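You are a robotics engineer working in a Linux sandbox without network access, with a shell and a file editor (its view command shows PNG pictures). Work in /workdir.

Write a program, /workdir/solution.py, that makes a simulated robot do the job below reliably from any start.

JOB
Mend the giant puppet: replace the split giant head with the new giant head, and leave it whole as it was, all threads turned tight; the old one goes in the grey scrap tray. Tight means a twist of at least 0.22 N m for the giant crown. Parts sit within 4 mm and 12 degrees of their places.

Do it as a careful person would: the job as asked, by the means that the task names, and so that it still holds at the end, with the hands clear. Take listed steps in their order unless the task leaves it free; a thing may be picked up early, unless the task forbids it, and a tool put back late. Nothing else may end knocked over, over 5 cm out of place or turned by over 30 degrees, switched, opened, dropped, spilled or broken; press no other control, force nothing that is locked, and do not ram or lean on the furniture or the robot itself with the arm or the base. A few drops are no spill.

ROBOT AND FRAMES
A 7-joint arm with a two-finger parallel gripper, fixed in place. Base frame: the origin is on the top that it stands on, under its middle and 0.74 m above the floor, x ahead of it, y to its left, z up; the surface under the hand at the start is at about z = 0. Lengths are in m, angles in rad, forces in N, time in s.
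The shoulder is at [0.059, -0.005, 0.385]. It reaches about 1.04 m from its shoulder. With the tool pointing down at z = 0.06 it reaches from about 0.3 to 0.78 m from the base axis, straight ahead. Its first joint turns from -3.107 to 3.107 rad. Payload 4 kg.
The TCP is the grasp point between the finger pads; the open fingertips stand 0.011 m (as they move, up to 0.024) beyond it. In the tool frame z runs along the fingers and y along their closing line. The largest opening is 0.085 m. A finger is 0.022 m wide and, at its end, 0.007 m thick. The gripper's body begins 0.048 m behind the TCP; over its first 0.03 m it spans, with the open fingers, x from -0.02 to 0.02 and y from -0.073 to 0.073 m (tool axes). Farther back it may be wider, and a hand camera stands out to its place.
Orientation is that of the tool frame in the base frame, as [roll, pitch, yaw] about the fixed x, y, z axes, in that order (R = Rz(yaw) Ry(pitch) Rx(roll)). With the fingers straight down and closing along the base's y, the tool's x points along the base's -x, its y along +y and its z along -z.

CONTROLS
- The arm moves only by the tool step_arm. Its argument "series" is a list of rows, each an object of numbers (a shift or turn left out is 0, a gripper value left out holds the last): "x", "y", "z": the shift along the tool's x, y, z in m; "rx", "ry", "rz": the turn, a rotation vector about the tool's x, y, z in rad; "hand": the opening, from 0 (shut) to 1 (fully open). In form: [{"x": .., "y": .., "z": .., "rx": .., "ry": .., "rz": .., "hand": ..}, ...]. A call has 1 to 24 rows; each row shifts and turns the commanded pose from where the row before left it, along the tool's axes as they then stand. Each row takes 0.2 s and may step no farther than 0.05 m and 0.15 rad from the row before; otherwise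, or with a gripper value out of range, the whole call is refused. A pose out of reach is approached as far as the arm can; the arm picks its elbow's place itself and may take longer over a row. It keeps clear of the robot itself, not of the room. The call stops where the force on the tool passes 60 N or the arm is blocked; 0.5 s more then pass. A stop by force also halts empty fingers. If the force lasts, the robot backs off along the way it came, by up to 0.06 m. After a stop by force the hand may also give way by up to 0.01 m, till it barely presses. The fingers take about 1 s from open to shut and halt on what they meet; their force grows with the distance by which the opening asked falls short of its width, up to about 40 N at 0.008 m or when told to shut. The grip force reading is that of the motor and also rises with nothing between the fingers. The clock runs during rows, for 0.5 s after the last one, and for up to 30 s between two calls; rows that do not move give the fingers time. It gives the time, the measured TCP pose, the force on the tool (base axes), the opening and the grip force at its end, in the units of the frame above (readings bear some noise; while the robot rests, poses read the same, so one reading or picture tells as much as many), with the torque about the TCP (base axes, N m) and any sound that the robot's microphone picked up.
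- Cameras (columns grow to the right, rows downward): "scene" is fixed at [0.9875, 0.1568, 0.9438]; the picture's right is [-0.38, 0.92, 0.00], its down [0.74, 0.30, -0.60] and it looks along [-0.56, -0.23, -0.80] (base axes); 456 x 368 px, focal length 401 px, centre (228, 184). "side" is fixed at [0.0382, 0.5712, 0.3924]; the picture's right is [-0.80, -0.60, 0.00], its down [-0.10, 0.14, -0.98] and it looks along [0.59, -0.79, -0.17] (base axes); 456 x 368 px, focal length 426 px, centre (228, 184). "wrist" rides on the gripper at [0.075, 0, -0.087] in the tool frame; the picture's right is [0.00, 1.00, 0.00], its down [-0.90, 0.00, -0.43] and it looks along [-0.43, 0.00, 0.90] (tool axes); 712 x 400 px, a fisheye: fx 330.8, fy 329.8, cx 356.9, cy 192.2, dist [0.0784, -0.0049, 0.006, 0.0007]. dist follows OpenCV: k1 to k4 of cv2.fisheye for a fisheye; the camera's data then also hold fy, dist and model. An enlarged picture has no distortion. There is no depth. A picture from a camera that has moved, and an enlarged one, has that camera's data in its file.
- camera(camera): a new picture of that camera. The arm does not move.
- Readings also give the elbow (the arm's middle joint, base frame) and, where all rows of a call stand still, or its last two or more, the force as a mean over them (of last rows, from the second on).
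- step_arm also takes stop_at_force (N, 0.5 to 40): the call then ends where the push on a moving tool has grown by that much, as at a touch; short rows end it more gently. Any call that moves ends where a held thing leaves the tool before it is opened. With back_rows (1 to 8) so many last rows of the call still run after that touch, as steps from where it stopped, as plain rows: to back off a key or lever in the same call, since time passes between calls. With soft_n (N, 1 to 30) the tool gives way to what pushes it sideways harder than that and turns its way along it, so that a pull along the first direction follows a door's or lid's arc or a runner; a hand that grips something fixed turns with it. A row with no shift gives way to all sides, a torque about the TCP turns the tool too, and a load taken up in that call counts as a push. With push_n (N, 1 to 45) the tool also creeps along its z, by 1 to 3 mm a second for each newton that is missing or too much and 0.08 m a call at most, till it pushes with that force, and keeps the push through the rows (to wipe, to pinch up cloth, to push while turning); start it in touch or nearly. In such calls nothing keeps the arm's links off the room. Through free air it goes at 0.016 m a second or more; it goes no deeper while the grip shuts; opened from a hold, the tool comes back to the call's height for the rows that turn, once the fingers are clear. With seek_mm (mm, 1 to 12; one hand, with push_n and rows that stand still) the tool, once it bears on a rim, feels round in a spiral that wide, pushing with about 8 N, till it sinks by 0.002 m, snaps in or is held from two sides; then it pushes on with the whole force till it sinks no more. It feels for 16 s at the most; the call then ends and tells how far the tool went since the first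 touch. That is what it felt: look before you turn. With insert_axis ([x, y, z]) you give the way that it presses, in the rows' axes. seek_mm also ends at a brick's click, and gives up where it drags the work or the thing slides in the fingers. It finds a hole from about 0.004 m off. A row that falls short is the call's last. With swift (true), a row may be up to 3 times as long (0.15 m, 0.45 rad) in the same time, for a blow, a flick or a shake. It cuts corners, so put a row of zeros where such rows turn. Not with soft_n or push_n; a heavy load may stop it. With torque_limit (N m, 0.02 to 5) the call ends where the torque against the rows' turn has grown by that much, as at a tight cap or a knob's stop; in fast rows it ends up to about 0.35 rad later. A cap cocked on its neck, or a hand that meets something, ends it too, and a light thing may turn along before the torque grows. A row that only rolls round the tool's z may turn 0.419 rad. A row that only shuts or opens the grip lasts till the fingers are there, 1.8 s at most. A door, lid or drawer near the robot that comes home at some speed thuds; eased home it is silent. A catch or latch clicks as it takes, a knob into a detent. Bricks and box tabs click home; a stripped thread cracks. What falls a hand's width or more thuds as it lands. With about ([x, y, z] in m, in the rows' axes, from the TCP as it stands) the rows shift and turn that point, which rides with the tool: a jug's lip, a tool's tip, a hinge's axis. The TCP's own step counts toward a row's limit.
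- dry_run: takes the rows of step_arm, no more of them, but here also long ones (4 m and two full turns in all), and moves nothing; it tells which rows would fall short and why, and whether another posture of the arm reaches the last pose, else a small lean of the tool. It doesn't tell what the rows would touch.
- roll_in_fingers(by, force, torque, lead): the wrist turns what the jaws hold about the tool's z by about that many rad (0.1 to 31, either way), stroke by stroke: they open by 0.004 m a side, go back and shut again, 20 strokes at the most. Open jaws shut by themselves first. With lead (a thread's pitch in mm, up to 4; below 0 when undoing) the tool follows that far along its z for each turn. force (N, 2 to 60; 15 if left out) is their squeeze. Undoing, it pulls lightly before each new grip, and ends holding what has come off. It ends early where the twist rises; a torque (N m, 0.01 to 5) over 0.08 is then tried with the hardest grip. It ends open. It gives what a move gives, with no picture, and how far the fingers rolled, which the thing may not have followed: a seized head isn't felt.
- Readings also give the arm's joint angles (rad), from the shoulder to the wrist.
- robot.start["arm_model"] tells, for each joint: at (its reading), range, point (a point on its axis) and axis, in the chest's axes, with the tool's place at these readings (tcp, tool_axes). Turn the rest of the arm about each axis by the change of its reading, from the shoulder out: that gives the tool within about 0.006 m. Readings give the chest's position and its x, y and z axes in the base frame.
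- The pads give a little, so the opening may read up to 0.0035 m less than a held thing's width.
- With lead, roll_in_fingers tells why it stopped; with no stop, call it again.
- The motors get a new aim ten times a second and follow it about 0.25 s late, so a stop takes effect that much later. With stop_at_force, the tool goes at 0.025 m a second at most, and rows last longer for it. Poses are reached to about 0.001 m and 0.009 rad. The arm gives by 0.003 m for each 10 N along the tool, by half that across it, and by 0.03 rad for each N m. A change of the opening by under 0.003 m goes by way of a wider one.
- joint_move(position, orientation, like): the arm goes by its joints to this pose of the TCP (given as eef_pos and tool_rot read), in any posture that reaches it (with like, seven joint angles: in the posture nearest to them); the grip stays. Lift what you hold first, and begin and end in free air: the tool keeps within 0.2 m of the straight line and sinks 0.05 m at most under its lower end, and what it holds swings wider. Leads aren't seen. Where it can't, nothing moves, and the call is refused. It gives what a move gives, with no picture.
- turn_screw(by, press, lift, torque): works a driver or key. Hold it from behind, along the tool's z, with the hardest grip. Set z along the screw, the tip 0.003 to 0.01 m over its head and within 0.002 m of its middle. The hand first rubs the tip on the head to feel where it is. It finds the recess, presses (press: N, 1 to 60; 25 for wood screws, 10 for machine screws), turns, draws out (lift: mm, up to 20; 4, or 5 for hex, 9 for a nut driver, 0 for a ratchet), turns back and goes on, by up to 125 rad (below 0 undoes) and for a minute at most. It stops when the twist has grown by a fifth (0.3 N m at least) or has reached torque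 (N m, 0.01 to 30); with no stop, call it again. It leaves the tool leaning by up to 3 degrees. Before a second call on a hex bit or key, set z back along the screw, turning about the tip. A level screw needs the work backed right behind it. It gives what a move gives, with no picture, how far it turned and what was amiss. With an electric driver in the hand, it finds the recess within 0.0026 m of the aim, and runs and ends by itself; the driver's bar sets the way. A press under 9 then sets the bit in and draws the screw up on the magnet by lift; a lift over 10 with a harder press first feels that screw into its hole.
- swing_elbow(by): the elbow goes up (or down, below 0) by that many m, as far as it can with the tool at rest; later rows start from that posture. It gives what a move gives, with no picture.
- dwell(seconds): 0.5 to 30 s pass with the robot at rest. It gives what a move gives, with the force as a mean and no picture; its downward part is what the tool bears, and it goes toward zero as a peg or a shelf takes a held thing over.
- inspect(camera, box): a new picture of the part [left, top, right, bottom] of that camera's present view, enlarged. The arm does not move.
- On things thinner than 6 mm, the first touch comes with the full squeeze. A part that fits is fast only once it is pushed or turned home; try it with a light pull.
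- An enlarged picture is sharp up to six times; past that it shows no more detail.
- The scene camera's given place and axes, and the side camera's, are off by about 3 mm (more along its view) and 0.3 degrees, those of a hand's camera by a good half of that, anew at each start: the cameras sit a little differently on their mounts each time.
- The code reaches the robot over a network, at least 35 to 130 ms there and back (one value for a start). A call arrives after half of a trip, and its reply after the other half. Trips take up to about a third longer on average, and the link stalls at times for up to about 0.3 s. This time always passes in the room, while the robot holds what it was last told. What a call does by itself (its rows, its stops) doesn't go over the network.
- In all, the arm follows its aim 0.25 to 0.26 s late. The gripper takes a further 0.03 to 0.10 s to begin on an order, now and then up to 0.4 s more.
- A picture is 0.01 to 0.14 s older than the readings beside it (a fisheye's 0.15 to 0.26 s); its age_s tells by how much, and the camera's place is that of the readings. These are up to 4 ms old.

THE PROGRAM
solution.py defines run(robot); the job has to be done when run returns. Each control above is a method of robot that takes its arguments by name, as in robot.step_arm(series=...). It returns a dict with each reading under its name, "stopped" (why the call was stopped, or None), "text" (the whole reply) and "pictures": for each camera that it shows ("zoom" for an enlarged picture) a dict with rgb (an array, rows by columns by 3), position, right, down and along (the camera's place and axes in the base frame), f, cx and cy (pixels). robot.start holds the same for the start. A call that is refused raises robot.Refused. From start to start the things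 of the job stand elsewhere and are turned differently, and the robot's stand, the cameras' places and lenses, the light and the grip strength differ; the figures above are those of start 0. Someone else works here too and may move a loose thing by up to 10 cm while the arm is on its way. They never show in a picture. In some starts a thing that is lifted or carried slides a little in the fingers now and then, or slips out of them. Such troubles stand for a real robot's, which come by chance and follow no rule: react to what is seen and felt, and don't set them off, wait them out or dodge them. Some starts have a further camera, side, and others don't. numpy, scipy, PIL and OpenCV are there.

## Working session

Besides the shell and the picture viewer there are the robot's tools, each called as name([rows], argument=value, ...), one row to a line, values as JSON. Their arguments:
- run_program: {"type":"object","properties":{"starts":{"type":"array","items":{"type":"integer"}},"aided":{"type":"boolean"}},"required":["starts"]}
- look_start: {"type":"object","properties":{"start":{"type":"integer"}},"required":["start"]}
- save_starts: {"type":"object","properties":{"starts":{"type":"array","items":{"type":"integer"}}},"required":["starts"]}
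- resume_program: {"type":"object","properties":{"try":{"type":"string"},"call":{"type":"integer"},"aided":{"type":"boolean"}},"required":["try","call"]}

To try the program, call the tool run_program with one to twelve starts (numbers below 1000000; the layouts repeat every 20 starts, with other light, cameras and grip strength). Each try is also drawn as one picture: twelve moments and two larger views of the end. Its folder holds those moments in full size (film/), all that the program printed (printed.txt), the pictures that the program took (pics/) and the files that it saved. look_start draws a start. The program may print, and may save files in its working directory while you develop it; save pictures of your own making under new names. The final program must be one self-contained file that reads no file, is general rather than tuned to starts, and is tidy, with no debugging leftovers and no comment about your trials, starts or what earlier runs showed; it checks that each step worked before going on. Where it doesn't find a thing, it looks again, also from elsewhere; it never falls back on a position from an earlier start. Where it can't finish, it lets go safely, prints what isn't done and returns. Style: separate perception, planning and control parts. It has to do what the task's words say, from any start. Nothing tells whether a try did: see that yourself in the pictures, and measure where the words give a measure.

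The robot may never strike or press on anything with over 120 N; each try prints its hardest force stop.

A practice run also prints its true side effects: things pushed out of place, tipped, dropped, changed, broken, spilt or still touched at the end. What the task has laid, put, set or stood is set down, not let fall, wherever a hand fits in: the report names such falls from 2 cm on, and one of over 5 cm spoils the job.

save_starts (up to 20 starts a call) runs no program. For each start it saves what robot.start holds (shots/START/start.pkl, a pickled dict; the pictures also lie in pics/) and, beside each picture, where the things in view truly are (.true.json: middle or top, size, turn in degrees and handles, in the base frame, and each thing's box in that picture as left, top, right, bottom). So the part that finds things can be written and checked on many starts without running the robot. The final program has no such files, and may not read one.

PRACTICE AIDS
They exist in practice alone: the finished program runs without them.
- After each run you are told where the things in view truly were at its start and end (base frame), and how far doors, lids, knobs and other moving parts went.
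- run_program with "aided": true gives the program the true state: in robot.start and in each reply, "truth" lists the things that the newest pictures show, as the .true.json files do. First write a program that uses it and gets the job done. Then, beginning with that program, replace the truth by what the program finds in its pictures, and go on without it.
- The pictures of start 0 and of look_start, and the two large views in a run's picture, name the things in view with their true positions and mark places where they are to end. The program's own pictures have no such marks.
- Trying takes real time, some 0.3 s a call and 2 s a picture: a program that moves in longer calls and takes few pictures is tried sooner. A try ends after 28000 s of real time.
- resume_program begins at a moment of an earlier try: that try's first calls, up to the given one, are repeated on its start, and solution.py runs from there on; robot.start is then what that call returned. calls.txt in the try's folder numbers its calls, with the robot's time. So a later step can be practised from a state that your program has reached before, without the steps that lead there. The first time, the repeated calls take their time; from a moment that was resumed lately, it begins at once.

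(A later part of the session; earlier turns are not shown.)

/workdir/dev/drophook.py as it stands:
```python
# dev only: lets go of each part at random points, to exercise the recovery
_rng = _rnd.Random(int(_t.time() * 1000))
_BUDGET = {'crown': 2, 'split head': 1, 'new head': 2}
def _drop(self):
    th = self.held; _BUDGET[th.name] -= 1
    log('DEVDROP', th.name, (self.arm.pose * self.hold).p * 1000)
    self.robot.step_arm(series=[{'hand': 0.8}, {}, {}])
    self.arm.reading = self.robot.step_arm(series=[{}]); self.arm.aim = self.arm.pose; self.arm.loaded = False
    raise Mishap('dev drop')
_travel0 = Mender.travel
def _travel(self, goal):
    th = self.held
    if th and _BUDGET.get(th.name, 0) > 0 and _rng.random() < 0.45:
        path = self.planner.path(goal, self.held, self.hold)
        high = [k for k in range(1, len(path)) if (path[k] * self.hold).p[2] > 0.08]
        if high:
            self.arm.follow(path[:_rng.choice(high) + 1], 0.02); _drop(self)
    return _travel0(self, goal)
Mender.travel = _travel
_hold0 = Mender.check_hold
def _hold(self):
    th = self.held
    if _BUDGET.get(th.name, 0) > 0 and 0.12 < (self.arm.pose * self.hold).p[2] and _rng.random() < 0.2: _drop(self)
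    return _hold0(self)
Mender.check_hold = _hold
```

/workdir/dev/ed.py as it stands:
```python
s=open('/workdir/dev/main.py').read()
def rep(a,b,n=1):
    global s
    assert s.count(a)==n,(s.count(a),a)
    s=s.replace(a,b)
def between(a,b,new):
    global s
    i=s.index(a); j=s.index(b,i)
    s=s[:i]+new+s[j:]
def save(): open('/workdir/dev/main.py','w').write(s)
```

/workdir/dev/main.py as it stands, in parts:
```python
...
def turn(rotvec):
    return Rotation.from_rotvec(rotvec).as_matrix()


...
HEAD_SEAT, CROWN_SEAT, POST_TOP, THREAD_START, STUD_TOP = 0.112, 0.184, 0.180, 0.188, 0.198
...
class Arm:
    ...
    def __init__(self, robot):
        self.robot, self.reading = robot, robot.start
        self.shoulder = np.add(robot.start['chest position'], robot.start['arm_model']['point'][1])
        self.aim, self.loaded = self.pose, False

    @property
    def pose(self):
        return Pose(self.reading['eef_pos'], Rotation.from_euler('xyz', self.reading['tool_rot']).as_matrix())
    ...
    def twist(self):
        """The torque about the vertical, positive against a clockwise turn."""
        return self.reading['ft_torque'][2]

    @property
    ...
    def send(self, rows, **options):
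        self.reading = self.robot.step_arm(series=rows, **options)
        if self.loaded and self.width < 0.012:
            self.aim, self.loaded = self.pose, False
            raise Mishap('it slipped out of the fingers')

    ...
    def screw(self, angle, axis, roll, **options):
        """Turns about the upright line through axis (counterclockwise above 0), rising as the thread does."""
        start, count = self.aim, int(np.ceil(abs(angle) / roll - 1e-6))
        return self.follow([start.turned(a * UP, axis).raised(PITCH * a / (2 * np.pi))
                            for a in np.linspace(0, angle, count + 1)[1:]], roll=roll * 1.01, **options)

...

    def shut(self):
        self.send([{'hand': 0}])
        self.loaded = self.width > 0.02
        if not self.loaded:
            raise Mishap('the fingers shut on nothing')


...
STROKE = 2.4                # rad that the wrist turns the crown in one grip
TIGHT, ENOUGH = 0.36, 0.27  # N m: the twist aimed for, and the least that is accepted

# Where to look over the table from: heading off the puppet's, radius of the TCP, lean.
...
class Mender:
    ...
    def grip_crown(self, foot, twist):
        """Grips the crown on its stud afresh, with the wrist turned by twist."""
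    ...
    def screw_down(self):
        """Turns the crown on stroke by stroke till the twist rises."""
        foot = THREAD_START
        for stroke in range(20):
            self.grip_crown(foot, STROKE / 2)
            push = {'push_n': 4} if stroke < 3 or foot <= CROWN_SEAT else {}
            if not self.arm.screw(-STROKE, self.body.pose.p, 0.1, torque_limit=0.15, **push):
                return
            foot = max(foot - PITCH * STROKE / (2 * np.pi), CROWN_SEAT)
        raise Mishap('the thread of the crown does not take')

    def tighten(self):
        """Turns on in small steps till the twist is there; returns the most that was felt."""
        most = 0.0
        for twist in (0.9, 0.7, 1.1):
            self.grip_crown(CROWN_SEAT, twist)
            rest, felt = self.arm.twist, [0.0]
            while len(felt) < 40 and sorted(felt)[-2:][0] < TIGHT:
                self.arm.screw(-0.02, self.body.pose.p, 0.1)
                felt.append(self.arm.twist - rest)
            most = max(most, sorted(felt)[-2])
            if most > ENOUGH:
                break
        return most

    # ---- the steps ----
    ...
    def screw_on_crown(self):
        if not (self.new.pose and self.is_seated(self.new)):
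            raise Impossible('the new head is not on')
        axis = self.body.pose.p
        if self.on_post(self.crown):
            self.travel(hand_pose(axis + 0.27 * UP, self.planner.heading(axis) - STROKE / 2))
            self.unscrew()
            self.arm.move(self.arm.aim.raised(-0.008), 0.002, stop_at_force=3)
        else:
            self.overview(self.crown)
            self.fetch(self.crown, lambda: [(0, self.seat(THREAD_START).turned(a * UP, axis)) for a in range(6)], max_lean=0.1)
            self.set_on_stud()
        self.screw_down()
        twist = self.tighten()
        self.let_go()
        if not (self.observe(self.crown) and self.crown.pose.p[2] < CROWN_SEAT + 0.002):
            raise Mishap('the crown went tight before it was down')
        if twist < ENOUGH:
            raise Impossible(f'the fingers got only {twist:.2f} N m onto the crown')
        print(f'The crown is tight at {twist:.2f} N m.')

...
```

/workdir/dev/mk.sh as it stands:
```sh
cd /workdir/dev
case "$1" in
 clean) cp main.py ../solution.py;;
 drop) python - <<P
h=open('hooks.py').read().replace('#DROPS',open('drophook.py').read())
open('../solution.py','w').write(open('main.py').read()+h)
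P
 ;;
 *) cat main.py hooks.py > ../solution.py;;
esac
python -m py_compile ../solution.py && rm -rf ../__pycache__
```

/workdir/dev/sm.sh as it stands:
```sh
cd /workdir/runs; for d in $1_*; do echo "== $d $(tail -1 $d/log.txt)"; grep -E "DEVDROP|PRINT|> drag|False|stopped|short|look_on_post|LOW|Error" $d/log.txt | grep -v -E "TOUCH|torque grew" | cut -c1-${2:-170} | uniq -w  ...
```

```bash
cd /workdir; for d in runs/023_*; do echo $d; grep -E "^EXP" $d/log.txt | cut -c4-200; done
```

```text
runs/023_start40
 start aim -0.321 yaw -0.321 -0.318 T [-0.18, 0.13, -0.12] then [0.23, -0.14, -0.05] F [-0.8, -1.0, 0.0] w 0.0431 true [171.0, -96.0] q [1.164, 1.403, -0.951]
 gripped aim 0.585 yaw 0.588 0.588 T [0.03, 0.08, -0.05] then [0.09, -0.02, 0.02] F [-0.1, -0.4, 0.6] w 0.0432 true [171.0, -96.0] q [1.257, 1.55, -0.103]
 cw aim 0.568 yaw 0.574 0.569 T [-0.07, -0.1, 0.15] then [-0.01, -0.05, 0.11] F [-0.3, -1.4, 3.0] w 0.0432 true [171.0, -97.0] q [1.255, 1.546, -0.12]
 cw aim 0.549 yaw 0.552 0.548 T [0.01, 0.01, 0.17] then [0.11, 0.11, -0.04] F [-0.3, -0.4, 3.5] w 0.0432 true [171.0, -98.0] q [1.253, 1.543, -0.141]
 cw aim 0.531 yaw 0.536 0.532 T [-0.07, -0.07, 0.16] then [-0.04, -0.11, 0.12] F [-0.3, 0.4, 2.8] w 0.0432 true [171.0, -99.0] q [1.25, 1.541, -0.155]
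 cw aim 0.512 yaw 0.513 0.510 T [0.06, 0.0, 0.17] then [0.07, 0.1, 0.03] F [-0.1, 0.5, 4.1] w 0.0432 true [171.0, -100.0] q [1.248, 1.538, -0.176]
 cw aim 0.493 yaw 0.497 0.492 T [0.02, 0.02, 0.22] then [0.02, 0.05, 0.14] F [0.0, 0.2, 2.2] w 0.0432 true [171.0, -101.0] q [1.246, 1.534, -0.192]
 cw aim 0.472 yaw 0.468 0.464 T [0.04, 0.05, 0.15] then [0.01, 0.03, 0.11] F [-0.8, 0.2, 1.2] w 0.0432 true [171.0, -101.0] q [1.243, 1.531, -0.218]
 cw aim 0.452 yaw 0.452 0.450 T [0.07, 0.07, 0.15] then [0.09, 0.1, 0.11] F [1.3, -0.1, -0.5] w 0.0429 true [171.0, -101.0] q [1.244, 1.524, -0.236]
 cw aim 0.432 yaw 0.433 0.428 T [-0.01, -0.01, 0.23] then [0.12, 0.12, 0.02] F [0.1, -1.1, 0.8] w 0.0429 true [171.0, -102.0] q [1.241, 1.52, -0.255]
 cw aim 0.413 yaw 0.415 0.412 T [0.1, 0.06, 0.11] then [0.05, 0.08, 0.2] F [-0.2, -0.5, 1.3] w 0.0429 true [171.0, -102.0] q [1.237, 1.518, -0.269]
 cw aim 0.393 yaw 0.394 0.391 T [0.04, 0.04, 0.2] then [0.11, 0.1, 0.02] F [0.4, 0.0, 0.2] w 0.0429 true [171.0, -103.0] q [1.243, 1.527, -0.293]
 cw aim 0.374 yaw 0.375 0.370 T [0.01, 0.07, 0.28] then [-0.06, -0.06, 0.25] F [0.1, 0.4, 0.4] w 0.0429 true [171.0, -104.0] q [1.241, 1.525, -0.311]
 cw aim 0.354 yaw 0.356 0.350 T [-0.02, -0.04, 0.32] then [0.21, 0.16, -0.04] F [1.2, 0.3, 0.4] w 0.0429 true [171.0, -105.0] q [1.237, 1.522, -0.328]
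 cw aim 0.335 yaw 0.337 0.332 T [-0.07, 0.05, 0.33] then [-0.13, -0.12, 0.2] F [0.2, 0.0, -0.2] w 0.0429 true [171.0, -105.0] q [1.237, 1.515, -0.349]
 cw aim 0.315 yaw 0.314 0.309 T [0.03, 0.03, 0.36] then [0.03, 0.15, 0.15] F [0.4, -0.7, 0.7] w 0.0424 true [171.0, -106.0] q [1.236, 1.511, -0.37]
 cw aim 0.296 yaw 0.298 0.293 T [-0.1, -0.07, 0.38] then [0.04, 0.12, 0.25] F [0.2, -0.5, 0.7] w 0.0424 true [171.0, -107.0] q [1.232, 1.508, -0.384]
 cw aim 0.276 yaw 0.277 0.272 T [0.1, -0.06, 0.35] then [-0.03, 0.08, 0.13] F [1.3, -0.7, 0.1] w 0.0427 true [171.0, -108.0] q [1.23, 1.504, -0.403]
 cw aim 0.256 yaw 0.256 0.253 T [-0.02, -0.03, 0.39] then [-0.22, -0.04, 0.34] F [4.0, 0.2, 0.3] w 0.0427 true [171.0, -108.0] q [1.229, 1.499, -0.422]
 cw aim 0.237 yaw 0.239 0.234 T [0.0, -0.06, 0.43] then [0.15, -0.09, 0.27] F [-0.2, -0.7, 1.1] w 0.0427 true [171.0, -109.0] q [1.227, 1.496, -0.438]
 cw aim 0.218 yaw 0.220 0.216 T [0.01, -0.03, 0.38] then [0.17, -0.08, 0.24] F [1.1, 0.5, 0.2] w 0.0427 true [171.0, -110.0] q [1.225, 1.492, -0.456]
 cw aim 0.200 yaw 0.204 0.199 T [-0.01, -0.04, 0.46] then [-0.13, 0.02, 0.41] F [0.4, 0.0, 0.0] w 0.0427 true [171.0, -110.0] q [1.223, 1.489, -0.471]
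 open aim 0.200 yaw 0.185 0.185 T [-0.01, -0.01, 0.01] then [-0.03, -0.04, 0.01] F [0.7, -0.1, -0.7] w 0.0623 true [171.0, -110.0] q [1.222, 1.489, -0.487]
 gripped aim -0.617 yaw -0.618 -0.616 T [-0.26, 0.23, 0.12] then [-0.25, 0.25, 0.15] F [0.9, 1.0, -0.8] w 0.0426 true [171.0, -110.0] q [0.876, 1.089, -1.045]
 ccw aim -0.605 yaw -0.611 -0.604 T [0.17, -0.19, -0.08] then [0.23, -0.27, 0.15] F [0.2, 0.0, 0.0] w 0.0426 true [171.0, -110.0] q [0.878, 1.089, -1.037]
 ccw aim -0.592 yaw -0.598 -0.591 T [-0.02, 0.06, -0.25] then [0.26, -0.27, 0.08] F [-0.6, -0.1, 0.7] w 0.0426 true [171.0, -110.0] q [0.881, 1.091, -1.026]
 ccw aim -0.576 yaw -0.573 -0.571 T [-0.26, 0.22, -0.03] then [0.18, -0.19, 0.19] F [0.3, 0.2, -2.9] w 0.0426 true [171.0, -110.0] q [0.881, 1.094, -1.005]
 ccw aim -0.562 yaw -0.565 -0.562 T [-0.25, 0.07, 0.03] then [0.26, -0.23, -0.01] F [-0.8, -0.8, -1.4] w 0.0426 true [171.0, -110.0] q [0.883, 1.096, -0.998]
 ccw aim -0.550 yaw -0.556 -0.548 T [0.0, 0.03, -0.33] then [-0.23, 0.18, -0.07] F [0.9, 1.3, -2.4] w 0.0426 true [171.0, -110.0] q [0.885, 1.098, -0.984]
 ccw aim -0.537 yaw -0.541 -0.534 T [0.17, -0.16, -0.28] then [-0.26, 0.16, -0.1] F [0.9, -0.1, -1.7] w 0.0429 true [171.0, -110.0] q [0.887, 1.1, -0.972]
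 ccw aim -0.522 yaw -0.522 -0.519 T [-0.33, 0.19, -0.01] then [0.3, -0.15, -0.21] F [1.2, 0.2, -0.3] w 0.0429 true [171.0, -110.0] q [0.888, 1.101, -0.958]
 ccw aim -0.509 yaw -0.513 -0.506 T [0.05, -0.03, -0.34] then [0.13, -0.16, -0.3] F [1.5, -1.6, -0.4] w 0.0429 true [171.0, -110.0] q [0.892, 1.1, -0.951]
 ccw aim -0.494 yaw -0.496 -0.490 T [0.13, -0.11, -0.44] then [-0.3, 0.09, -0.06] F [0.9, 1.2, -0.5] w 0.0429 true [171.0, -109.0] q [0.89, 1.107, -0.932]
 ccw aim -0.480 yaw -0.481 -0.478 T [-0.08, -0.04, -0.37] then [-0.33, 0.14, -0.06] F [0.5, 1.0, 0.1] w 0.0429 true [171.0, -108.0] q [0.892, 1.108, -0.92]
 ccw aim -0.465 yaw -0.466 -0.461 T [-0.14, 0.07, -0.34] then [0.05, -0.09, -0.31] F [2.3, -1.5, 0.2] w 0.0429 true [171.0, -108.0] q [0.897, 1.105, -0.909]
 ccw aim -0.450 yaw -0.449 -0.443 T [0.12, -0.09, -0.37] then [-0.25, 0.09, -0.01] F [0.2, 0.7, -0.4] w 0.0429 true [171.0, -107.0] q [0.895, 1.11, -0.888]
 ccw aim -0.434 yaw -0.431 -0.429 T [-0.15, 0.01, -0.11] then [0.18, 0.06, -0.12] F [0.6, -0.3, 0.2] w 0.0429 true [171.0, -106.0] q [0.899, 1.112, -0.876]
 ccw aim -0.419 yaw -0.419 -0.416 T [-0.27, 0.07, -0.17] then [0.24, -0.08, -0.3] F [-0.2, -0.8, 0.2] w 0.0429 true [171.0, -105.0] q [0.901, 1.114, -0.862]
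 ccw aim -0.404 yaw -0.403 -0.398 T [-0.15, 0.13, -0.01] then [-0.07, -0.06, -0.12] F [-1.1, 0.4, -0.4] w 0.0429 true [171.0, -104.0] q [0.902, 1.114, -0.845]
 ccw aim -0.388 yaw -0.386 -0.382 T [0.3, -0.11, -0.25] then [-0.07, -0.03, -0.07] F [0.5, 0.8, -0.4] w 0.0429 true [171.0, -103.0] q [0.904, 1.115, -0.831]
 ccw aim -0.372 yaw -0.370 -0.367 T [0.08, 0.03, -0.12] then [0.13, -0.12, -0.18] F [0.1, -1.0, 0.2] w 0.0429 true [171.0, -102.0] q [0.906, 1.117, -0.817]
 ccw aim -0.356 yaw -0.353 -0.351 T [-0.11, -0.03, -0.17] then [-0.1, -0.05, -0.04] F [-0.5, -0.4, 0.0] w 0.0429 true [171.0, -101.0] q [0.908, 1.117, -0.803]
 ccw aim -0.340 yaw -0.338 -0.335 T [0.29, -0.13, -0.23] then [0.2, -0.12, -0.18] F [0.0, -0.8, -0.8] w 0.0429 true [171.0, -100.0] q [0.922, 1.134, -0.799]
 ccw aim -0.325 yaw -0.325 -0.321 T [0.32, -0.13, -0.18] then [-0.23, 0.11, 0.13] F [0.1, 0.8, 0.2] w 0.0429 true [171.0, -99.0] q [0.923, 1.134, -0.785]
runs/023_start41
 start aim -0.430 yaw -0.430 -0.430 T [0.02, -0.04, -0.05] then [0.06, -0.02, -0.05] F [-0.2, 0.0, 0.0] w 0.0431 true [171.0, -130.0] q [1.192, 1.457, -0.881]
 gripped aim 0.444 yaw 0.441 0.441 T [0.02, -0.02, -0.01] then [-0.02, 0.03, 0.04] F [0.5, -0.2, -0.5] w 0.0435 true [171.0, -130.0] q [1.286, 1.58, -0.058]
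 cw aim 0.425 yaw 0.426 0.426 T [0.17, -0.02, 0.02] then [-0.02, -0.1, 0.13] F [-0.9, -0.3, 0.6] w 0.0435 true [170.0, -131.0] q [1.283, 1.578, -0.073]
 cw aim 0.408 yaw 0.414 0.408 T [-0.01, -0.03, 0.16] then [-0.11, 0.05, 0.12] F [-2.3, 2.6, -0.3] w 0.0435 true [170.0, -132.0] q [1.281, 1.576, -0.089]
 cw aim 0.387 yaw 0.384 0.380 T [0.13, 0.1, 0.14] then [0.08, 0.1, 0.0] F [0.6, 0.1, 1.1] w 0.0435 true [170.0, -133.0] q [1.279, 1.571, -0.115]
 cw aim 0.367 yaw 0.368 0.365 T [-0.05, -0.02, 0.06] then [-0.03, -0.07, -0.08] F [0.0, 0.5, -0.5] w 0.0435 true [170.0, -134.0] q [1.276, 1.569, -0.131]
 cw aim 0.347 yaw 0.348 0.348 T [0.15, 0.13, 0.01] then [-0.01, 0.03, -0.11] F [1.5, -0.1, -3.3] w 0.0435 true [170.0, -135.0] q [1.274, 1.567, -0.147]
 cw aim 0.328 yaw 0.330 0.325 T [0.14, 0.11, 0.05] then [-0.24, -0.2, 0.2] F [0.0, 3.7, -2.8] w 0.0435 true [170.0, -136.0] q [1.271, 1.564, -0.166]
 cw aim 0.310 yaw 0.314 0.310 T [-0.15, -0.2, 0.16] then [0.07, 0.06, -0.15] F [1.2, 3.3, -5.7] w 0.0435 true [170.0, -137.0] q [1.269, 1.56, -0.18]
 cw aim 0.291 yaw 0.292 0.288 T [0.1, -0.02, 0.0] then [0.29, 0.17, 0.03] F [0.5, -0.3, 0.0] w 0.0435 true [170.0, -138.0] q [1.265, 1.557, -0.201]
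 cw aim 0.271 yaw 0.272 0.264 T [-0.22, -0.16, 0.1] then [0.29, 0.14, -0.19] F [-0.3, -0.7, 0.4] w 0.0435 true [170.0, -140.0] q [1.264, 1.553, -0.223]
 cw aim 0.252 yaw 0.253 0.246 T [-0.31, -0.2, 0.1] then [-0.32, -0.2, -0.01] F [-0.8, 1.1, -0.5] w 0.0435 true [170.0, -140.0] q [1.267, 1.559, -0.243]
 cw aim 0.232 yaw 0.232 0.225 T [-0.18, -0.12, 0.35] then [-0.24, -0.18, 0.2] F [0.2, 0.1, 0.1] w 0.0435 true [170.0, -141.0] q [1.264, 1.559, -0.264]
 cw aim 0.213 yaw 0.215 0.204 T [0.04, 0.03, 0.4] then [-0.29, -0.12, 0.25] F [0.1, -0.2, -0.7] w 0.0435 true [170.0, -142.0] q [1.262, 1.553, -0.284]
 cw aim 0.193 yaw 0.194 0.187 T [0.3, 0.1, 0.12] then [-0.25, -0.18, 0.05] F [0.1, 0.8, 0.0] w 0.0435 true [170.0, -143.0] q [1.258, 1.55, -0.298]
 cw aim 0.175 yaw 0.178 0.168 T [0.02, 0.0, 0.4] then [-0.3, -0.15, 0.05] F [0.6, 0.8, -0.3] w 0.0435 true [170.0, -143.0] q [1.258, 1.545, -0.318]
 cw aim 0.154 yaw 0.154 0.147 T [0.14, 0.06, 0.41] then [0.07, 0.01, 0.32] F [0.9, -1.0, 0.1] w 0.0435 true [170.0, -143.0] q [1.253, 1.546, -0.337]
 cw aim 0.132 yaw 0.126 0.119 T [-0.07, -0.02, 0.24] then [-0.19, -0.14, -0.11] F [-0.1, 0.8, 0.2] w 0.0428 true [170.0, -143.0] q [1.253, 1.538, -0.365]
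 cw aim 0.111 yaw 0.108 0.101 T [0.01, -0.01, 0.2] then [-0.26, -0.13, -0.02] F [1.0, 0.5, -0.3] w 0.0428 true [170.0, -143.0] q [1.258, 1.546, -0.384]
 cw aim 0.090 yaw 0.090 0.086 T [-0.01, 0.0, 0.37] then [0.17, 0.1, -0.19] F [0.8, -0.6, 0.6] w 0.0428 true [170.0, -143.0] q [1.257, 1.545, -0.4]
 cw aim 0.072 yaw 0.075 0.068 T [0.03, 0.06, 0.39] then [0.03, 0.06, 0.35] F [0.1, -1.5, -0.2] w 0.0428 true [170.0, -143.0] q [1.253, 1.541, -0.415]
 cw aim 0.052 yaw 0.052 0.047 T [0.02, -0.12, 0.31] then [-0.05, -0.02, 0.46] F [0.2, -0.1, -0.1] w 0.0428 true [170.0, -144.0] q [1.251, 1.536, -0.435]
 open aim 0.052 yaw 0.039 0.039 T [-0.02, 0.0, -0.01] then [-0.02, 0.01, -0.01] F [1.0, 0.2, -0.4] w 0.0619 true [170.0, -144.0] q [1.251, 1.534, -0.445]
 gripped aim -0.759 yaw -0.761 -0.759 T [0.12, 0.02, -0.2] then [0.3, -0.34, 0.05] F [-1.5, 0.2, 0.5] w 0.0429 true [170.0, -144.0] q [0.887, 1.145, -1.016]
 ccw aim -0.747 yaw -0.754 -0.749 T [-0.31, 0.37, -0.13] then [0.3, -0.38, 0.01] F [1.8, 0.9, 0.2] w 0.0427 true [170.0, -144.0] q [0.888, 1.143, -1.007]
 ccw aim -0.734 yaw -0.738 -0.731 T [-0.39, 0.4, -0.25] then [-0.06, 0.18, -0.36] F [-0.4, 0.1, -1.2] w 0.0427 true [170.0, -143.0] q [0.89, 1.145, -0.99]
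 ccw aim -0.721 yaw -0.726 -0.721 T [0.41, -0.35, -0.13] then [0.1, 0.04, -0.32] F [2.2, 1.1, -2.0] w 0.0427 true [170.0, -143.0] q [0.892, 1.143, -0.979]
 ccw aim -0.706 yaw -0.708 -0.703 T [0.09, 0.03, -0.36] then [-0.32, 0.3, -0.13] F [5.3, 1.5, -3.1] w 0.0427 true [170.0, -142.0] q [0.894, 1.147, -0.967]
 ccw aim -0.691 yaw -0.691 -0.686 T [-0.4, 0.21, -0.09] then [0.35, -0.26, -0.29] F [2.2, 2.2, -1.9] w 0.0427 true [170.0, -141.0] q [0.895, 1.147, -0.949]
 ccw aim -0.678 yaw -0.681 -0.674 T [0.43, -0.37, -0.2] then [0.07, -0.21, 0.24] F [3.4, 3.1, -2.6] w 0.0427 true [170.0, -141.0] q [0.897, 1.152, -0.939]
 ccw aim -0.662 yaw -0.660 -0.658 T [-0.41, 0.29, -0.18] then [-0.39, 0.24, 0.13] F [4.3, 2.9, -4.3] w 0.0427 true [170.0, -140.0] q [0.899, 1.15, -0.922]
 ccw aim -0.646 yaw -0.644 -0.641 T [0.25, -0.09, -0.28] then [-0.16, 0.04, 0.26] F [5.0, 3.2, -4.1] w 0.0427 true [170.0, -139.0] q [0.899, 1.155, -0.906]
 ccw aim -0.632 yaw -0.634 -0.625 T [0.04, 0.12, -0.25] then [0.26, -0.11, -0.22] F [-0.7, 0.4, -0.3] w 0.0427 true [170.0, -138.0] q [0.901, 1.159, -0.892]
 ccw aim -0.617 yaw -0.616 -0.611 T [-0.26, 0.09, -0.05] then [0.1, -0.23, 0.17] F [3.3, 2.6, -1.9] w 0.0427 true [170.0, -137.0] q [0.902, 1.155, -0.878]
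 ccw aim -0.602 yaw -0.604 -0.602 T [-0.29, 0.27, -0.08] then [0.43, -0.35, -0.12] F [2.9, 2.5, 0.1] w 0.0425 true [170.0, -136.0] q [0.916, 1.171, -0.88]
 ccw aim -0.587 yaw -0.586 -0.584 T [0.39, -0.17, -0.17] then [-0.42, 0.21, 0.05] F [5.0, 2.6, -4.7] w 0.0425 true [170.0, -135.0] q [0.918, 1.169, -0.86]
 ccw aim -0.571 yaw -0.569 -0.567 T [0.38, -0.25, -0.17] then [-0.26, 0.31, -0.06] F [1.2, 0.1, 1.0] w 0.0425 true [170.0, -134.0] q [0.92, 1.176, -0.846]
 ccw aim -0.556 yaw -0.557 -0.555 T [-0.38, 0.27, -0.05] then [0.16, 0.03, -0.19] F [-1.3, -0.2, 0.4] w 0.0425 true [170.0, -134.0] q [0.922, 1.178, -0.836]
 ccw aim -0.541 yaw -0.539 -0.537 T [0.26, -0.27, 0.04] then [-0.36, 0.24, 0.04] F [2.3, 0.3, -1.5] w 0.0425 true [170.0, -132.0] q [0.923, 1.18, -0.819]
 ccw aim -0.525 yaw -0.522 -0.520 T [0.42, -0.26, -0.17] then [-0.39, 0.24, 0.09] F [1.5, 0.7, -1.1] w 0.0425 true [170.0, -131.0] q [0.93, 1.175, -0.81]
 ccw aim -0.510 yaw -0.510 -0.510 T [-0.4, 0.25, 0.06] then [0.46, -0.23, -0.11] F [0.2, -0.9, 0.7] w 0.0425 true [170.0, -131.0] q [0.93, 1.176, -0.798]
 ccw aim -0.493 yaw -0.490 -0.490 T [-0.38, 0.24, 0.09] then [-0.31, 0.08, 0.13] F [1.0, 1.5, -0.3] w 0.0425 true [170.0, -130.0] q [0.932, 1.178, -0.78]
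 ccw aim -0.478 yaw -0.478 -0.475 T [-0.09, 0.23, -0.13] then [0.02, 0.16, -0.13] F [0.5, -0.7, 0.0] w 0.0425 true [170.0, -129.0] q [0.934, 1.182, -0.766]
 ccw aim -0.464 yaw -0.466 -0.466 T [0.19, 0.05, -0.12] then [-0.04, 0.04, 0.0] F [2.7, 1.2, -3.7] w 0.0425 true [170.0, -128.0] q [0.935, 1.18, -0.757]
```

```bash
cd /workdir/dev; cat > e31.py <<'EOF'
from ed import *
rep("""        self.aim, self.loaded = self.pose, False

    @property
    def pose(self):""", """        self.aim, self.loaded, self.tare = self.pose, False, 0.0

    @property
    def pose(self):""")
rep('''        """The torque about the vertical, positive against a clockwise turn."""
        return self.reading['ft_torque'][2]
''', '''        """The torque about the vertical beyond that on the free fingers, positive against a clockwise turn."""
        return self.reading['ft_torque'][2] - self.tare
''')
rep("""    def shut(self):
        self.send([{'hand': 0}])
""", """    def shut(self):
        self.tare = self.reading['ft_torque'][2]
        self.send([{'hand': 0}])
""")
rep("""TIGHT, ENOUGH = 0.36, 0.27  # N m: the twist aimed for, and the least that is accepted
""", """SNUG = 0.15                 # N m: the twist that tells that the crown is down
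TIGHT, ENOUGH = 0.36, 0.27  # N m: the twist aimed for, and the least that is accepted
""")
rep("torque_limit=0.15", "torque_limit=SNUG")
rep('''        """Turns on in small steps till the twist is there; returns the most that was felt."""
        most = 0.0
        for twist in (0.9, 0.7, 1.1):
            self.grip_crown(CROWN_SEAT, twist)
            rest, felt = self.arm.twist, [0.0]
            while len(felt) < 40 and sorted(felt)[-2:][0] < TIGHT:
                self.arm.screw(-0.02, self.body.pose.p, 0.1)
                felt.append(self.arm.twist - rest)
            most = max(most, sorted(felt)[-2])
            if most > ENOUGH:
                break
        return most
''', '''        """Screws the crown down and on in small steps till it is tight; returns the most twist that was felt twice."""
        most = 0.0
        for twist in (0.9, 0.7, 1.1):
            if most < SNUG:
                self.screw_down()
            self.grip_crown(CROWN_SEAT, twist)
            felt = [0.0, 0.0]
            while len(felt) < 40 and sorted(felt)[-2] < TIGHT:
                self.arm.screw(-0.02, self.body.pose.p, 0.1)
                felt.append(self.arm.twist)
            most = max(most, sorted(felt)[-2])
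            if most > ENOUGH:
                break
        return most
''')
rep("""        self.screw_down()
        twist = self.tighten()
""", """        twist = self.tighten()
""")
save()
EOF
python e31.py; sh mk.sh drop; python -m pyflakes main.py 2>&1 | head
```

```text
python3.13: No module named pyflakes
```

run_program(starts=[51,55,59,42,43,46], aided=true)

```text
start 51: the program ran to its end; ended at 871 s after 566 calls; force stops 0; side effects: none; picture: runs/024_start51/film.png
truly, at the start (base frame, m): new giant head middle [0.205, -0.205, 0.036], turned 32.0 degrees; giant crown middle [0.387, -0.253, 0.208], turned 171.0 degrees; split giant head middle [0.388, -0.249, 0.148], turned 171.0 degrees; grey scrap tray top [0.677, -0.225, 0.004], turned -160.0 degrees
truly, at the end (base frame, m): new giant head middle [0.388, -0.249, 0.148], turned 171.0 degrees; giant crown middle [0.387, -0.253, 0.208], turned -31.0 degrees; split giant head middle [0.676, -0.225, 0.023], turned 16.0 degrees; grey scrap tray top [0.677, -0.225, 0.004], turned -160.0 degrees
Trying again: dev drop.
Trying again: dev drop.
Trying again: dev drop.
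The crown is tight at 0.37 N m.
The puppet is mended.

start 55: the program ran to its end; ended at 777 s after 539 calls; force stops 0; side effects: giant head split was dropped, not set down; picture: runs/024_start55/film.png
truly, at the start (base frame, m): new giant head middle [0.122, -0.235, 0.036], turned -142.0 degrees; giant crown middle [0.195, -0.402, 0.208], turned 126.0 degrees; split giant head middle [0.198, -0.4, 0.148], turned 126.0 degrees; grey scrap tray top [0.386, -0.593, 0.004], turned 123.0 degrees
truly, at the end (base frame, m): new giant head middle [0.198, -0.4, 0.148], turned 126.0 degrees; giant crown middle [0.195, -0.402, 0.208], turned -87.0 degrees; split giant head middle [0.065, -0.486, 0.027], turned -148.0 degrees; grey scrap tray top [0.386, -0.593, 0.004], turned 123.0 degrees
Trying again: dev drop.
Trying again: dev drop.
Trying again: dev drop.
Trying again: dev drop.
The crown is tight at 0.44 N m.
Not done: putting the split head in the tray (the split head lies where the hand cannot get at it).

start 59: the program ran to its end; ended at 879 s after 549 calls; force stops 0; side effects: none; picture: runs/024_start59/film.png
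truly, at the start (base frame, m): new giant head middle [0.265, -0.175, 0.036], turned -180.0 degrees; giant crown middle [0.387, -0.253, 0.208], turned 171.0 degrees; split giant head middle [0.388, -0.249, 0.148], turned 171.0 degrees; grey scrap tray top [0.639, -0.35, 0.004], turned 162.0 degrees
truly, at the end (base frame, m): new giant head middle [0.418, 0.02, 0.036], turned 87.0 degrees; giant crown middle [0.462, -0.101, 0.024], turned -147.0 degrees; split giant head middle [0.642, -0.353, 0.035], turned 2.0 degrees; grey scrap tray top [0.639, -0.35, 0.004], turned 162.0 degrees
Trying again: dev drop.
Trying again: dev drop.
Trying again: dev drop.
Trying again: the arm was stopped: stopped in row 4: the arm was blocked (hand on something outside); the commanded pose is now the measured one.
Trying again: the arm was stopped: stopped in row 3: the arm was blocked (hand on something outside); the commanded pose is now the measured one.
Trying again: the arm was stopped: stopped in row 3: the arm was blocked (hand on something outside); the commanded pose is now the measured one.
Trying again: the arm was stopped: stopped in row 3: the arm was blocked (hand on something outside); the commanded pose is now the measured one.
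Trying again: the arm was stopped: stopped in row 3: the arm was blocked (hand on something outside); the commanded pose is now the measured one.
Not done: mounting the new head (the arm was stopped: stopped in row 3: the arm was blocked (hand on something outside); the commanded pose is now the measured one); screwing the crown on (the new head is not on).

start 42: the program ran to its end; ended at 1168 s after 753 calls; force stops 0; side effects: none; picture: runs/024_start42/film.png
truly, at the start (base frame, m): new giant head middle [0.268, -0.159, 0.036], turned -30.0 degrees; giant crown middle [0.422, -0.217, 0.208], turned 171.0 degrees; split giant head middle [0.423, -0.214, 0.148], turned 171.0 degrees; grey scrap tray top [0.684, -0.196, 0.004], turned 166.0 degrees
truly, at the end (base frame, m): new giant head middle [0.423, -0.213, 0.148], turned 171.0 degrees; giant crown middle [0.422, -0.217, 0.208], turned 155.0 degrees; split giant head middle [0.695, -0.176, 0.03], turned -117.0 degrees; grey scrap tray top [0.685, -0.196, 0.004], turned 166.0 degrees
Trying again: dev drop.
Trying again: dev drop.
Trying again: dev drop.
Trying again: dev drop.
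Trying again: dev drop.
The crown is tight at 0.37 N m.
The puppet is mended.

start 43: the program ran to its end; ended at 602 s after 359 calls; force stops 0; side effects: none; picture: runs/024_start43/film.png
truly, at the start (base frame, m): new giant head middle [0.136, -0.23, 0.036], turned -153.0 degrees; giant crown middle [0.145, -0.452, 0.208], turned 126.0 degrees; split giant head middle [0.148, -0.45, 0.148], turned 126.0 degrees; grey scrap tray top [0.259, -0.682, 0.004], turned 131.0 degrees
truly, at the end (base frame, m): new giant head middle [0.126, -0.468, 0.213], turned 20.0 degrees; giant crown middle [0.259, -0.34, 0.024], turned 138.0 degrees; split giant head middle [0.259, -0.679, 0.04], turned -160.0 degrees; grey scrap tray top [0.259, -0.682, 0.004], turned 131.0 degrees
Trying again: dev drop.
Trying again: dev drop.
Not done: mounting the new head (the new head is nowhere to be seen); screwing the crown on (the new head is not on).

start 46: the program ran to its end; ended at 740 s after 502 calls; force stops 0; side effects: none; picture: runs/024_start46/film.png
truly, at the start (base frame, m): new giant head middle [0.252, -0.141, 0.036], turned 122.0 degrees; giant crown middle [0.422, -0.359, 0.208], turned 171.0 degrees; split giant head middle [0.423, -0.355, 0.148], turned 171.0 degrees; grey scrap tray top [0.696, -0.3, 0.004], turned 138.0 degrees
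truly, at the end (base frame, m): new giant head middle [0.423, -0.355, 0.148], turned 170.0 degrees; giant crown middle [0.422, -0.359, 0.208], turned 129.0 degrees; split giant head middle [0.696, -0.3, 0.04], turned -114.0 degrees; grey scrap tray top [0.696, -0.3, 0.004], turned 138.0 degrees
Trying again: dev drop.
Trying again: dev drop.
Trying again: dev drop.
The crown is tight at 0.36 N m.
The puppet is mended.
```

```bash
cd /workdir; sh dev/sm.sh 024 200
```

```text
== 024_start42 END clock 1167.5 calls 753 cpu 265.830854025 min elbow 0.4294 j3 1.758 offset [ 0.6  0.5 -1.4]
DEVDROP crown [ 423.7 -211.7  216.6]
PRINT Trying again: dev drop.
   - look_on_post(crown) False pose None q 0.72 0.77 cpu 0.7
   - look_on_post(split head) True [ 421.8 -218.4  110.5] tilt 1 err [-0.3  0.1 -1.5] truetilt 0 dyaw -0 q 0.51 0.82 cpu 2.4
DEVDROP split head [ 478.5 -221.9  182.1]
PRINT Trying again: dev drop.
   - look_on_post(split head) False pose None q 0.81 0.98 cpu 0.8
DEVDROP new head [ 422.5 -217.4  211. ]
PRINT Trying again: dev drop.
   - look_on_post(new head) False pose None q 0.93 0.96 cpu 0.9
DEVDROP new head [ 421.8 -217.6  202.2]
PRINT Trying again: dev drop.
   - look_on_post(new head) True [ 421.  -216.6  179. ] tilt 19 err [-0.1  0.2 -0.9] truetilt 19 dyaw 3 q 0.97 0.87 cpu 2.9
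      #541 LOW ELBOW step_arm [0.4427, 0.167, 0.4332] tcp [0.4674, -0.0138, 0.0254] q [0.424, 1.449, 0.531, 1.04, -0.143, 1.552, 0.576]
        #542 LOW ELBOW step_arm [0.4427, 0.167, 0.4332] tcp [0.4674, -0.0137, 0.0254] q [0.424, 1.449, 0.531, 1.04, -0.143, 1.552, 0.576]
      #545 LOW ELBOW step_arm [0.4427, 0.167, 0.4332] tcp [0.4674, -0.0137, 0.0254] q [0.424, 1.449, 0.531, 1.04, -0.143, 1.552, 0.576]
      #546 LOW ELBOW step_arm [0.4474, 0.1585, 0.4294] tcp [0.5125, 0.0158, 0.0681] q [0.4, 1.459, 0.527, 0.784, -0.133, 1.785, 0.553]
      #547 LOW ELBOW step_arm [0.4474, 0.1585, 0.4294] tcp [0.5126, 0.0163, 0.0684] q [0.4, 1.459, 0.527, 0.784, -0.133, 1.785, 0.553]
      #550 LOW ELBOW step_arm [0.4474, 0.1585, 0.4294] tcp [0.5126, 0.0163, 0.0684] q [0.4, 1.459, 0.527, 0.784, -0.133, 1.785, 0.553]
DEVDROP crown [ 422.1 -217.7  188.4]
PRINT Trying again: dev drop.
   - look_on_post(crown) True [ 422.3 -217.5  188.3] tilt 1 err [ 0.6 -0.6  0.3] truetilt 0 q 0.93 0.56 cpu 0.8
PRINT The crown is tight at 0.37 N m.
PRINT The puppet is mended.
== 024_start43 END clock 601.7 calls 359 cpu 172.531820076 min elbow 0.4839 j3 1.356 offset [ 0.7  0.4 -2.4]
   - look_on_post(split head) True [ 143.9 -451.8  111. ] tilt 1 err [-0.3  0.7 -1.1] truetilt 0 dyaw -0 q 0.52 0.81 cpu 2.7
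DEVDROP split head [ 144.8 -452.9  203.9]
PRINT Trying again: dev drop.
   - look_on_post(split head) True [ 144.4 -451.6  170.1] tilt 8 err [ 0.4  1.4 -1.6] truetilt 8 dyaw -1 q 0.92 0.80 cpu 2.6
DEVDROP new head [ 144.2 -452.6  202.3]
PRINT Trying again: dev drop.
   - look_on_post(new head) False pose None q 0.63 0.78 cpu 2.6
     - observe(new head) False [ 176.3 -507.8    0. ] tilt 0 err [  51.9  -43.7 -177. ] truetilt 45 q 0.51 0.52 cpu 7.1
PRINT Not done: mounting the new head (the new head is nowhere to be seen); screwing the crown on (the new head is not on).
== 024_start46 END clock 739.8 calls 502 cpu 100.450779355 min elbow 0.5082 j3 1.564 offset [ 0.3 -0.4 -3. ]
DEVDROP crown [ 422.8 -359.7  192.6]
PRINT Trying again: dev drop.
   - look_on_post(crown) True [ 421.9 -358.7  188.6] tilt 1 err [-0.2 -0.2  0.6] truetilt 0 q 0.93 0.59 cpu 0.7
DEVDROP crown [ 421.1 -358.6  194.6]
PRINT Trying again: dev drop.
   - look_on_post(crown) True [ 421.7 -358.4  188.4] tilt 1 err [-0.2  0.1  0.4] truetilt 0 q 0.93 0.59 cpu 0.8
   - look_on_post(split head) True [ 422.  -358.9  110.2] tilt 0 err [-0.5  0.3 -1.8] truetilt 0 dyaw 0 q 0.48 0.80 cpu 2.4
DEVDROP new head [ 422.1 -358.2  183.1]
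PRINT Trying again: dev drop.
   - look_on_post(new head) True [ 421.8 -359.9  111. ] tilt 0 err [-0.3 -0.6 -1. ] truetilt 0 dyaw 0 q 0.49 0.87 cpu 2.8
PRINT The crown is tight at 0.36 N m.
PRINT The puppet is mended.
== 024_start51 END clock 871.3 calls 566 cpu 184.110315015 min elbow 0.4111 j3 1.827 offset [ 2.4  3.8 -3.4]
DEVDROP crown [ 410.5 -179.7  202.1]
PRINT Trying again: dev drop.
   - look_on_post(crown) False pose None q 0.74 0.73 cpu 0.8
   - look_on_post(split head) True [ 387.1 -253.1  111.1] tilt 0 err [-0.2  0.1 -0.9] truetilt 0 dyaw 0 q 0.60 0.86 cpu 2.7
DEVDROP split head [ 460.1 -260.5  171.4]
PRINT Trying again: dev drop.
   - look_on_post(split head) False pose None q 0.82 0.98 cpu 0.9
   > drag(split head) #236 t=371
DEVDROP new head [ 386.6 -252.6  183.3]
PRINT Trying again: dev drop.
   - look_on_post(new head) True [ 386.9 -253.8  111.7] tilt 1 err [-0.1 -0.5 -0.3] truetilt 0 dyaw 0 q 0.70 0.85 cpu 2.6
   > drag(crown) #350 t=556
    #389 LOW ELBOW step_arm [0.1964, -0.3975, 0.4111] tcp [0.4548, -0.0719, 0.0764] q [-1.222, 1.517, -1.197, 1.641, 0.724, 1.061, 1.587]
      #396 LOW ELBOW step_arm [0.3916, -0.2535, 0.4354] tcp [0.4628, -0.0669, 0.0256] q [-0.642, 1.45, -0.22, 1.089, -0.311, 1.499, 2.679]
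        #397 LOW ELBOW step_arm [0.3916, -0.2535, 0.4354] tcp [0.4629, -0.067, 0.0257] q [-0.642, 1.449, -0.22, 1.089, -0.311, 1.499, 2.679]
PRINT The crown is tight at 0.37 N m.
PRINT The puppet is mended.
== 024_start55 END clock 777.2 calls 539 cpu 138.839852347 min elbow 0.4965 j3 1.752 offset [ 0.5 -0.9 -1.9]
   - look_on_post(split head) True [ 193.9 -403.   111.3] tilt 1 err [-0.4 -0.2 -0.8] truetilt 0 dyaw -0 q 0.52 0.80 cpu 2.7
DEVDROP split head [ 193.4 -402.5  204.6]
PRINT Trying again: dev drop.
   - look_on_post(split head) False pose None q 0.84 0.83 cpu 0.9
DEVDROP new head [ 194.5 -401.9  201.7]
PRINT Trying again: dev drop.
   - look_on_post(new head) True [ 193.7 -402.4  111.3] tilt 1 err [-0.5  0.2 -0.8] truetilt 0 dyaw 1 q 0.53 0.85 cpu 2.8
DEVDROP crown [ 291.  -368.6  160.7]
PRINT Trying again: dev drop.
   - look_on_post(crown) False pose None q 0.81 0.73 cpu 0.7
DEVDROP crown [ 194.3 -402.3  188.6]
PRINT Trying again: dev drop.
   - look_on_post(crown) True [ 194.5 -401.9  188.1] tilt 1 err [-0.4 -0.3  0.1] truetilt 0 q 0.95 0.56 cpu 0.7
PRINT The crown is tight at 0.44 N m.
PRINT Not done: putting the split head in the tray (the split head lies where the hand cannot get at it).
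== 024_start59 END clock 879.4 calls 549 cpu 285.134371492 min elbow 0.4985 j3 1.318 offset [0.1 0.9 0.4]
   - look_on_post(split head) True [ 387.4 -253.5  110.6] tilt 0 err [-0.1 -0.1 -1.5] truetilt 0 dyaw -0 q 0.46 0.87 cpu 2.6
DEVDROP split head [ 479.7 -297.1   86.7]
PRINT Trying again: dev drop.
   - look_on_post(split head) False pose None q 0.83 0.85 cpu 0.9
   > drag(split head) #237 t=357
DEVDROP new head [ 300.6 -161.5   88. ]
PRINT Trying again: dev drop.
   - look_on_post(new head) False pose None q 0.78 0.80 cpu 0.9
DEVDROP new head [ 386.8 -252.6  202.2]
PRINT Trying again: dev drop.
   - look_on_post(new head) False pose None q 0.94 0.76 cpu 1.1
    #510 [0.0674, -0.3376, 0.0907] F [0.2, -0.2, -0.4] T -0.01 w 0.0497 the wrist leant on something, up to 50 N | hardest press of base, trunk or arm so far: 38 N | stops so far: 1 | stopped in row 4
PRINT Trying again: the arm was stopped: stopped in row 4: the arm was blocked (hand on something outside); the commanded pose is now the measured one.
    #511 [0.0662, -0.334, 0.1093] F [-0.2, 0.8, 0.2] T -0.03 w 0.0497 the wrist leant on something, up to 43 N | hardest press of base, trunk or arm so far: 38 N | stops so far: 2 | stopped in row 4: 
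      #513 [0.0657, -0.335, 0.108] F [-0.6, 0.4, 0.1] T 0.03 w 0.0497 the wrist leant on something, up to 62 N | hardest press of base, trunk or arm so far: 61 N | stops so far: 3 | stopped in row 3: 
PRINT Trying again: the arm was stopped: stopped in row 3: the arm was blocked (hand on something outside); the commanded pose is now the measured one.
      #516 [0.0662, -0.335, 0.1276] F [0.3, 0.1, -0.8] T -0.01 w 0.0497 the wrist leant on something, up to 61 N | hardest press of base, trunk or arm so far: 61 N | stops so far: 4 | stopped in row 3
PRINT Trying again: the arm was stopped: stopped in row 3: the arm was blocked (hand on something outside); the commanded pose is now the measured one.
      #519 [0.0646, -0.3359, 0.148] F [-0.4, 0.5, 0.3] T -0.02 w 0.0497 the wrist leant on something, up to 61 N | hardest press of base, trunk or arm so far: 61 N | stops so far: 5 | stopped in row 3
PRINT Trying again: the arm was stopped: stopped in row 3: the arm was blocked (hand on something outside); the commanded pose is now the measured one.
      #522 [0.0648, -0.3362, 0.1674] F [-0.2, -0.1, 0.1] T 0.02 w 0.0497 the wrist leant on something, up to 59 N | hardest press of base, trunk or arm so far: 61 N | stops so far: 6 | stopped in row 
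PRINT Trying again: the arm was stopped: stopped in row 3: the arm was blocked (hand on something outside); the commanded pose is now the measured one.
PRINT Not done: mounting the new head (the arm was stopped: stopped in row 3: the arm was blocked (hand on something outside); the commanded pose is now the measured one); screwing the crown on (the n
```

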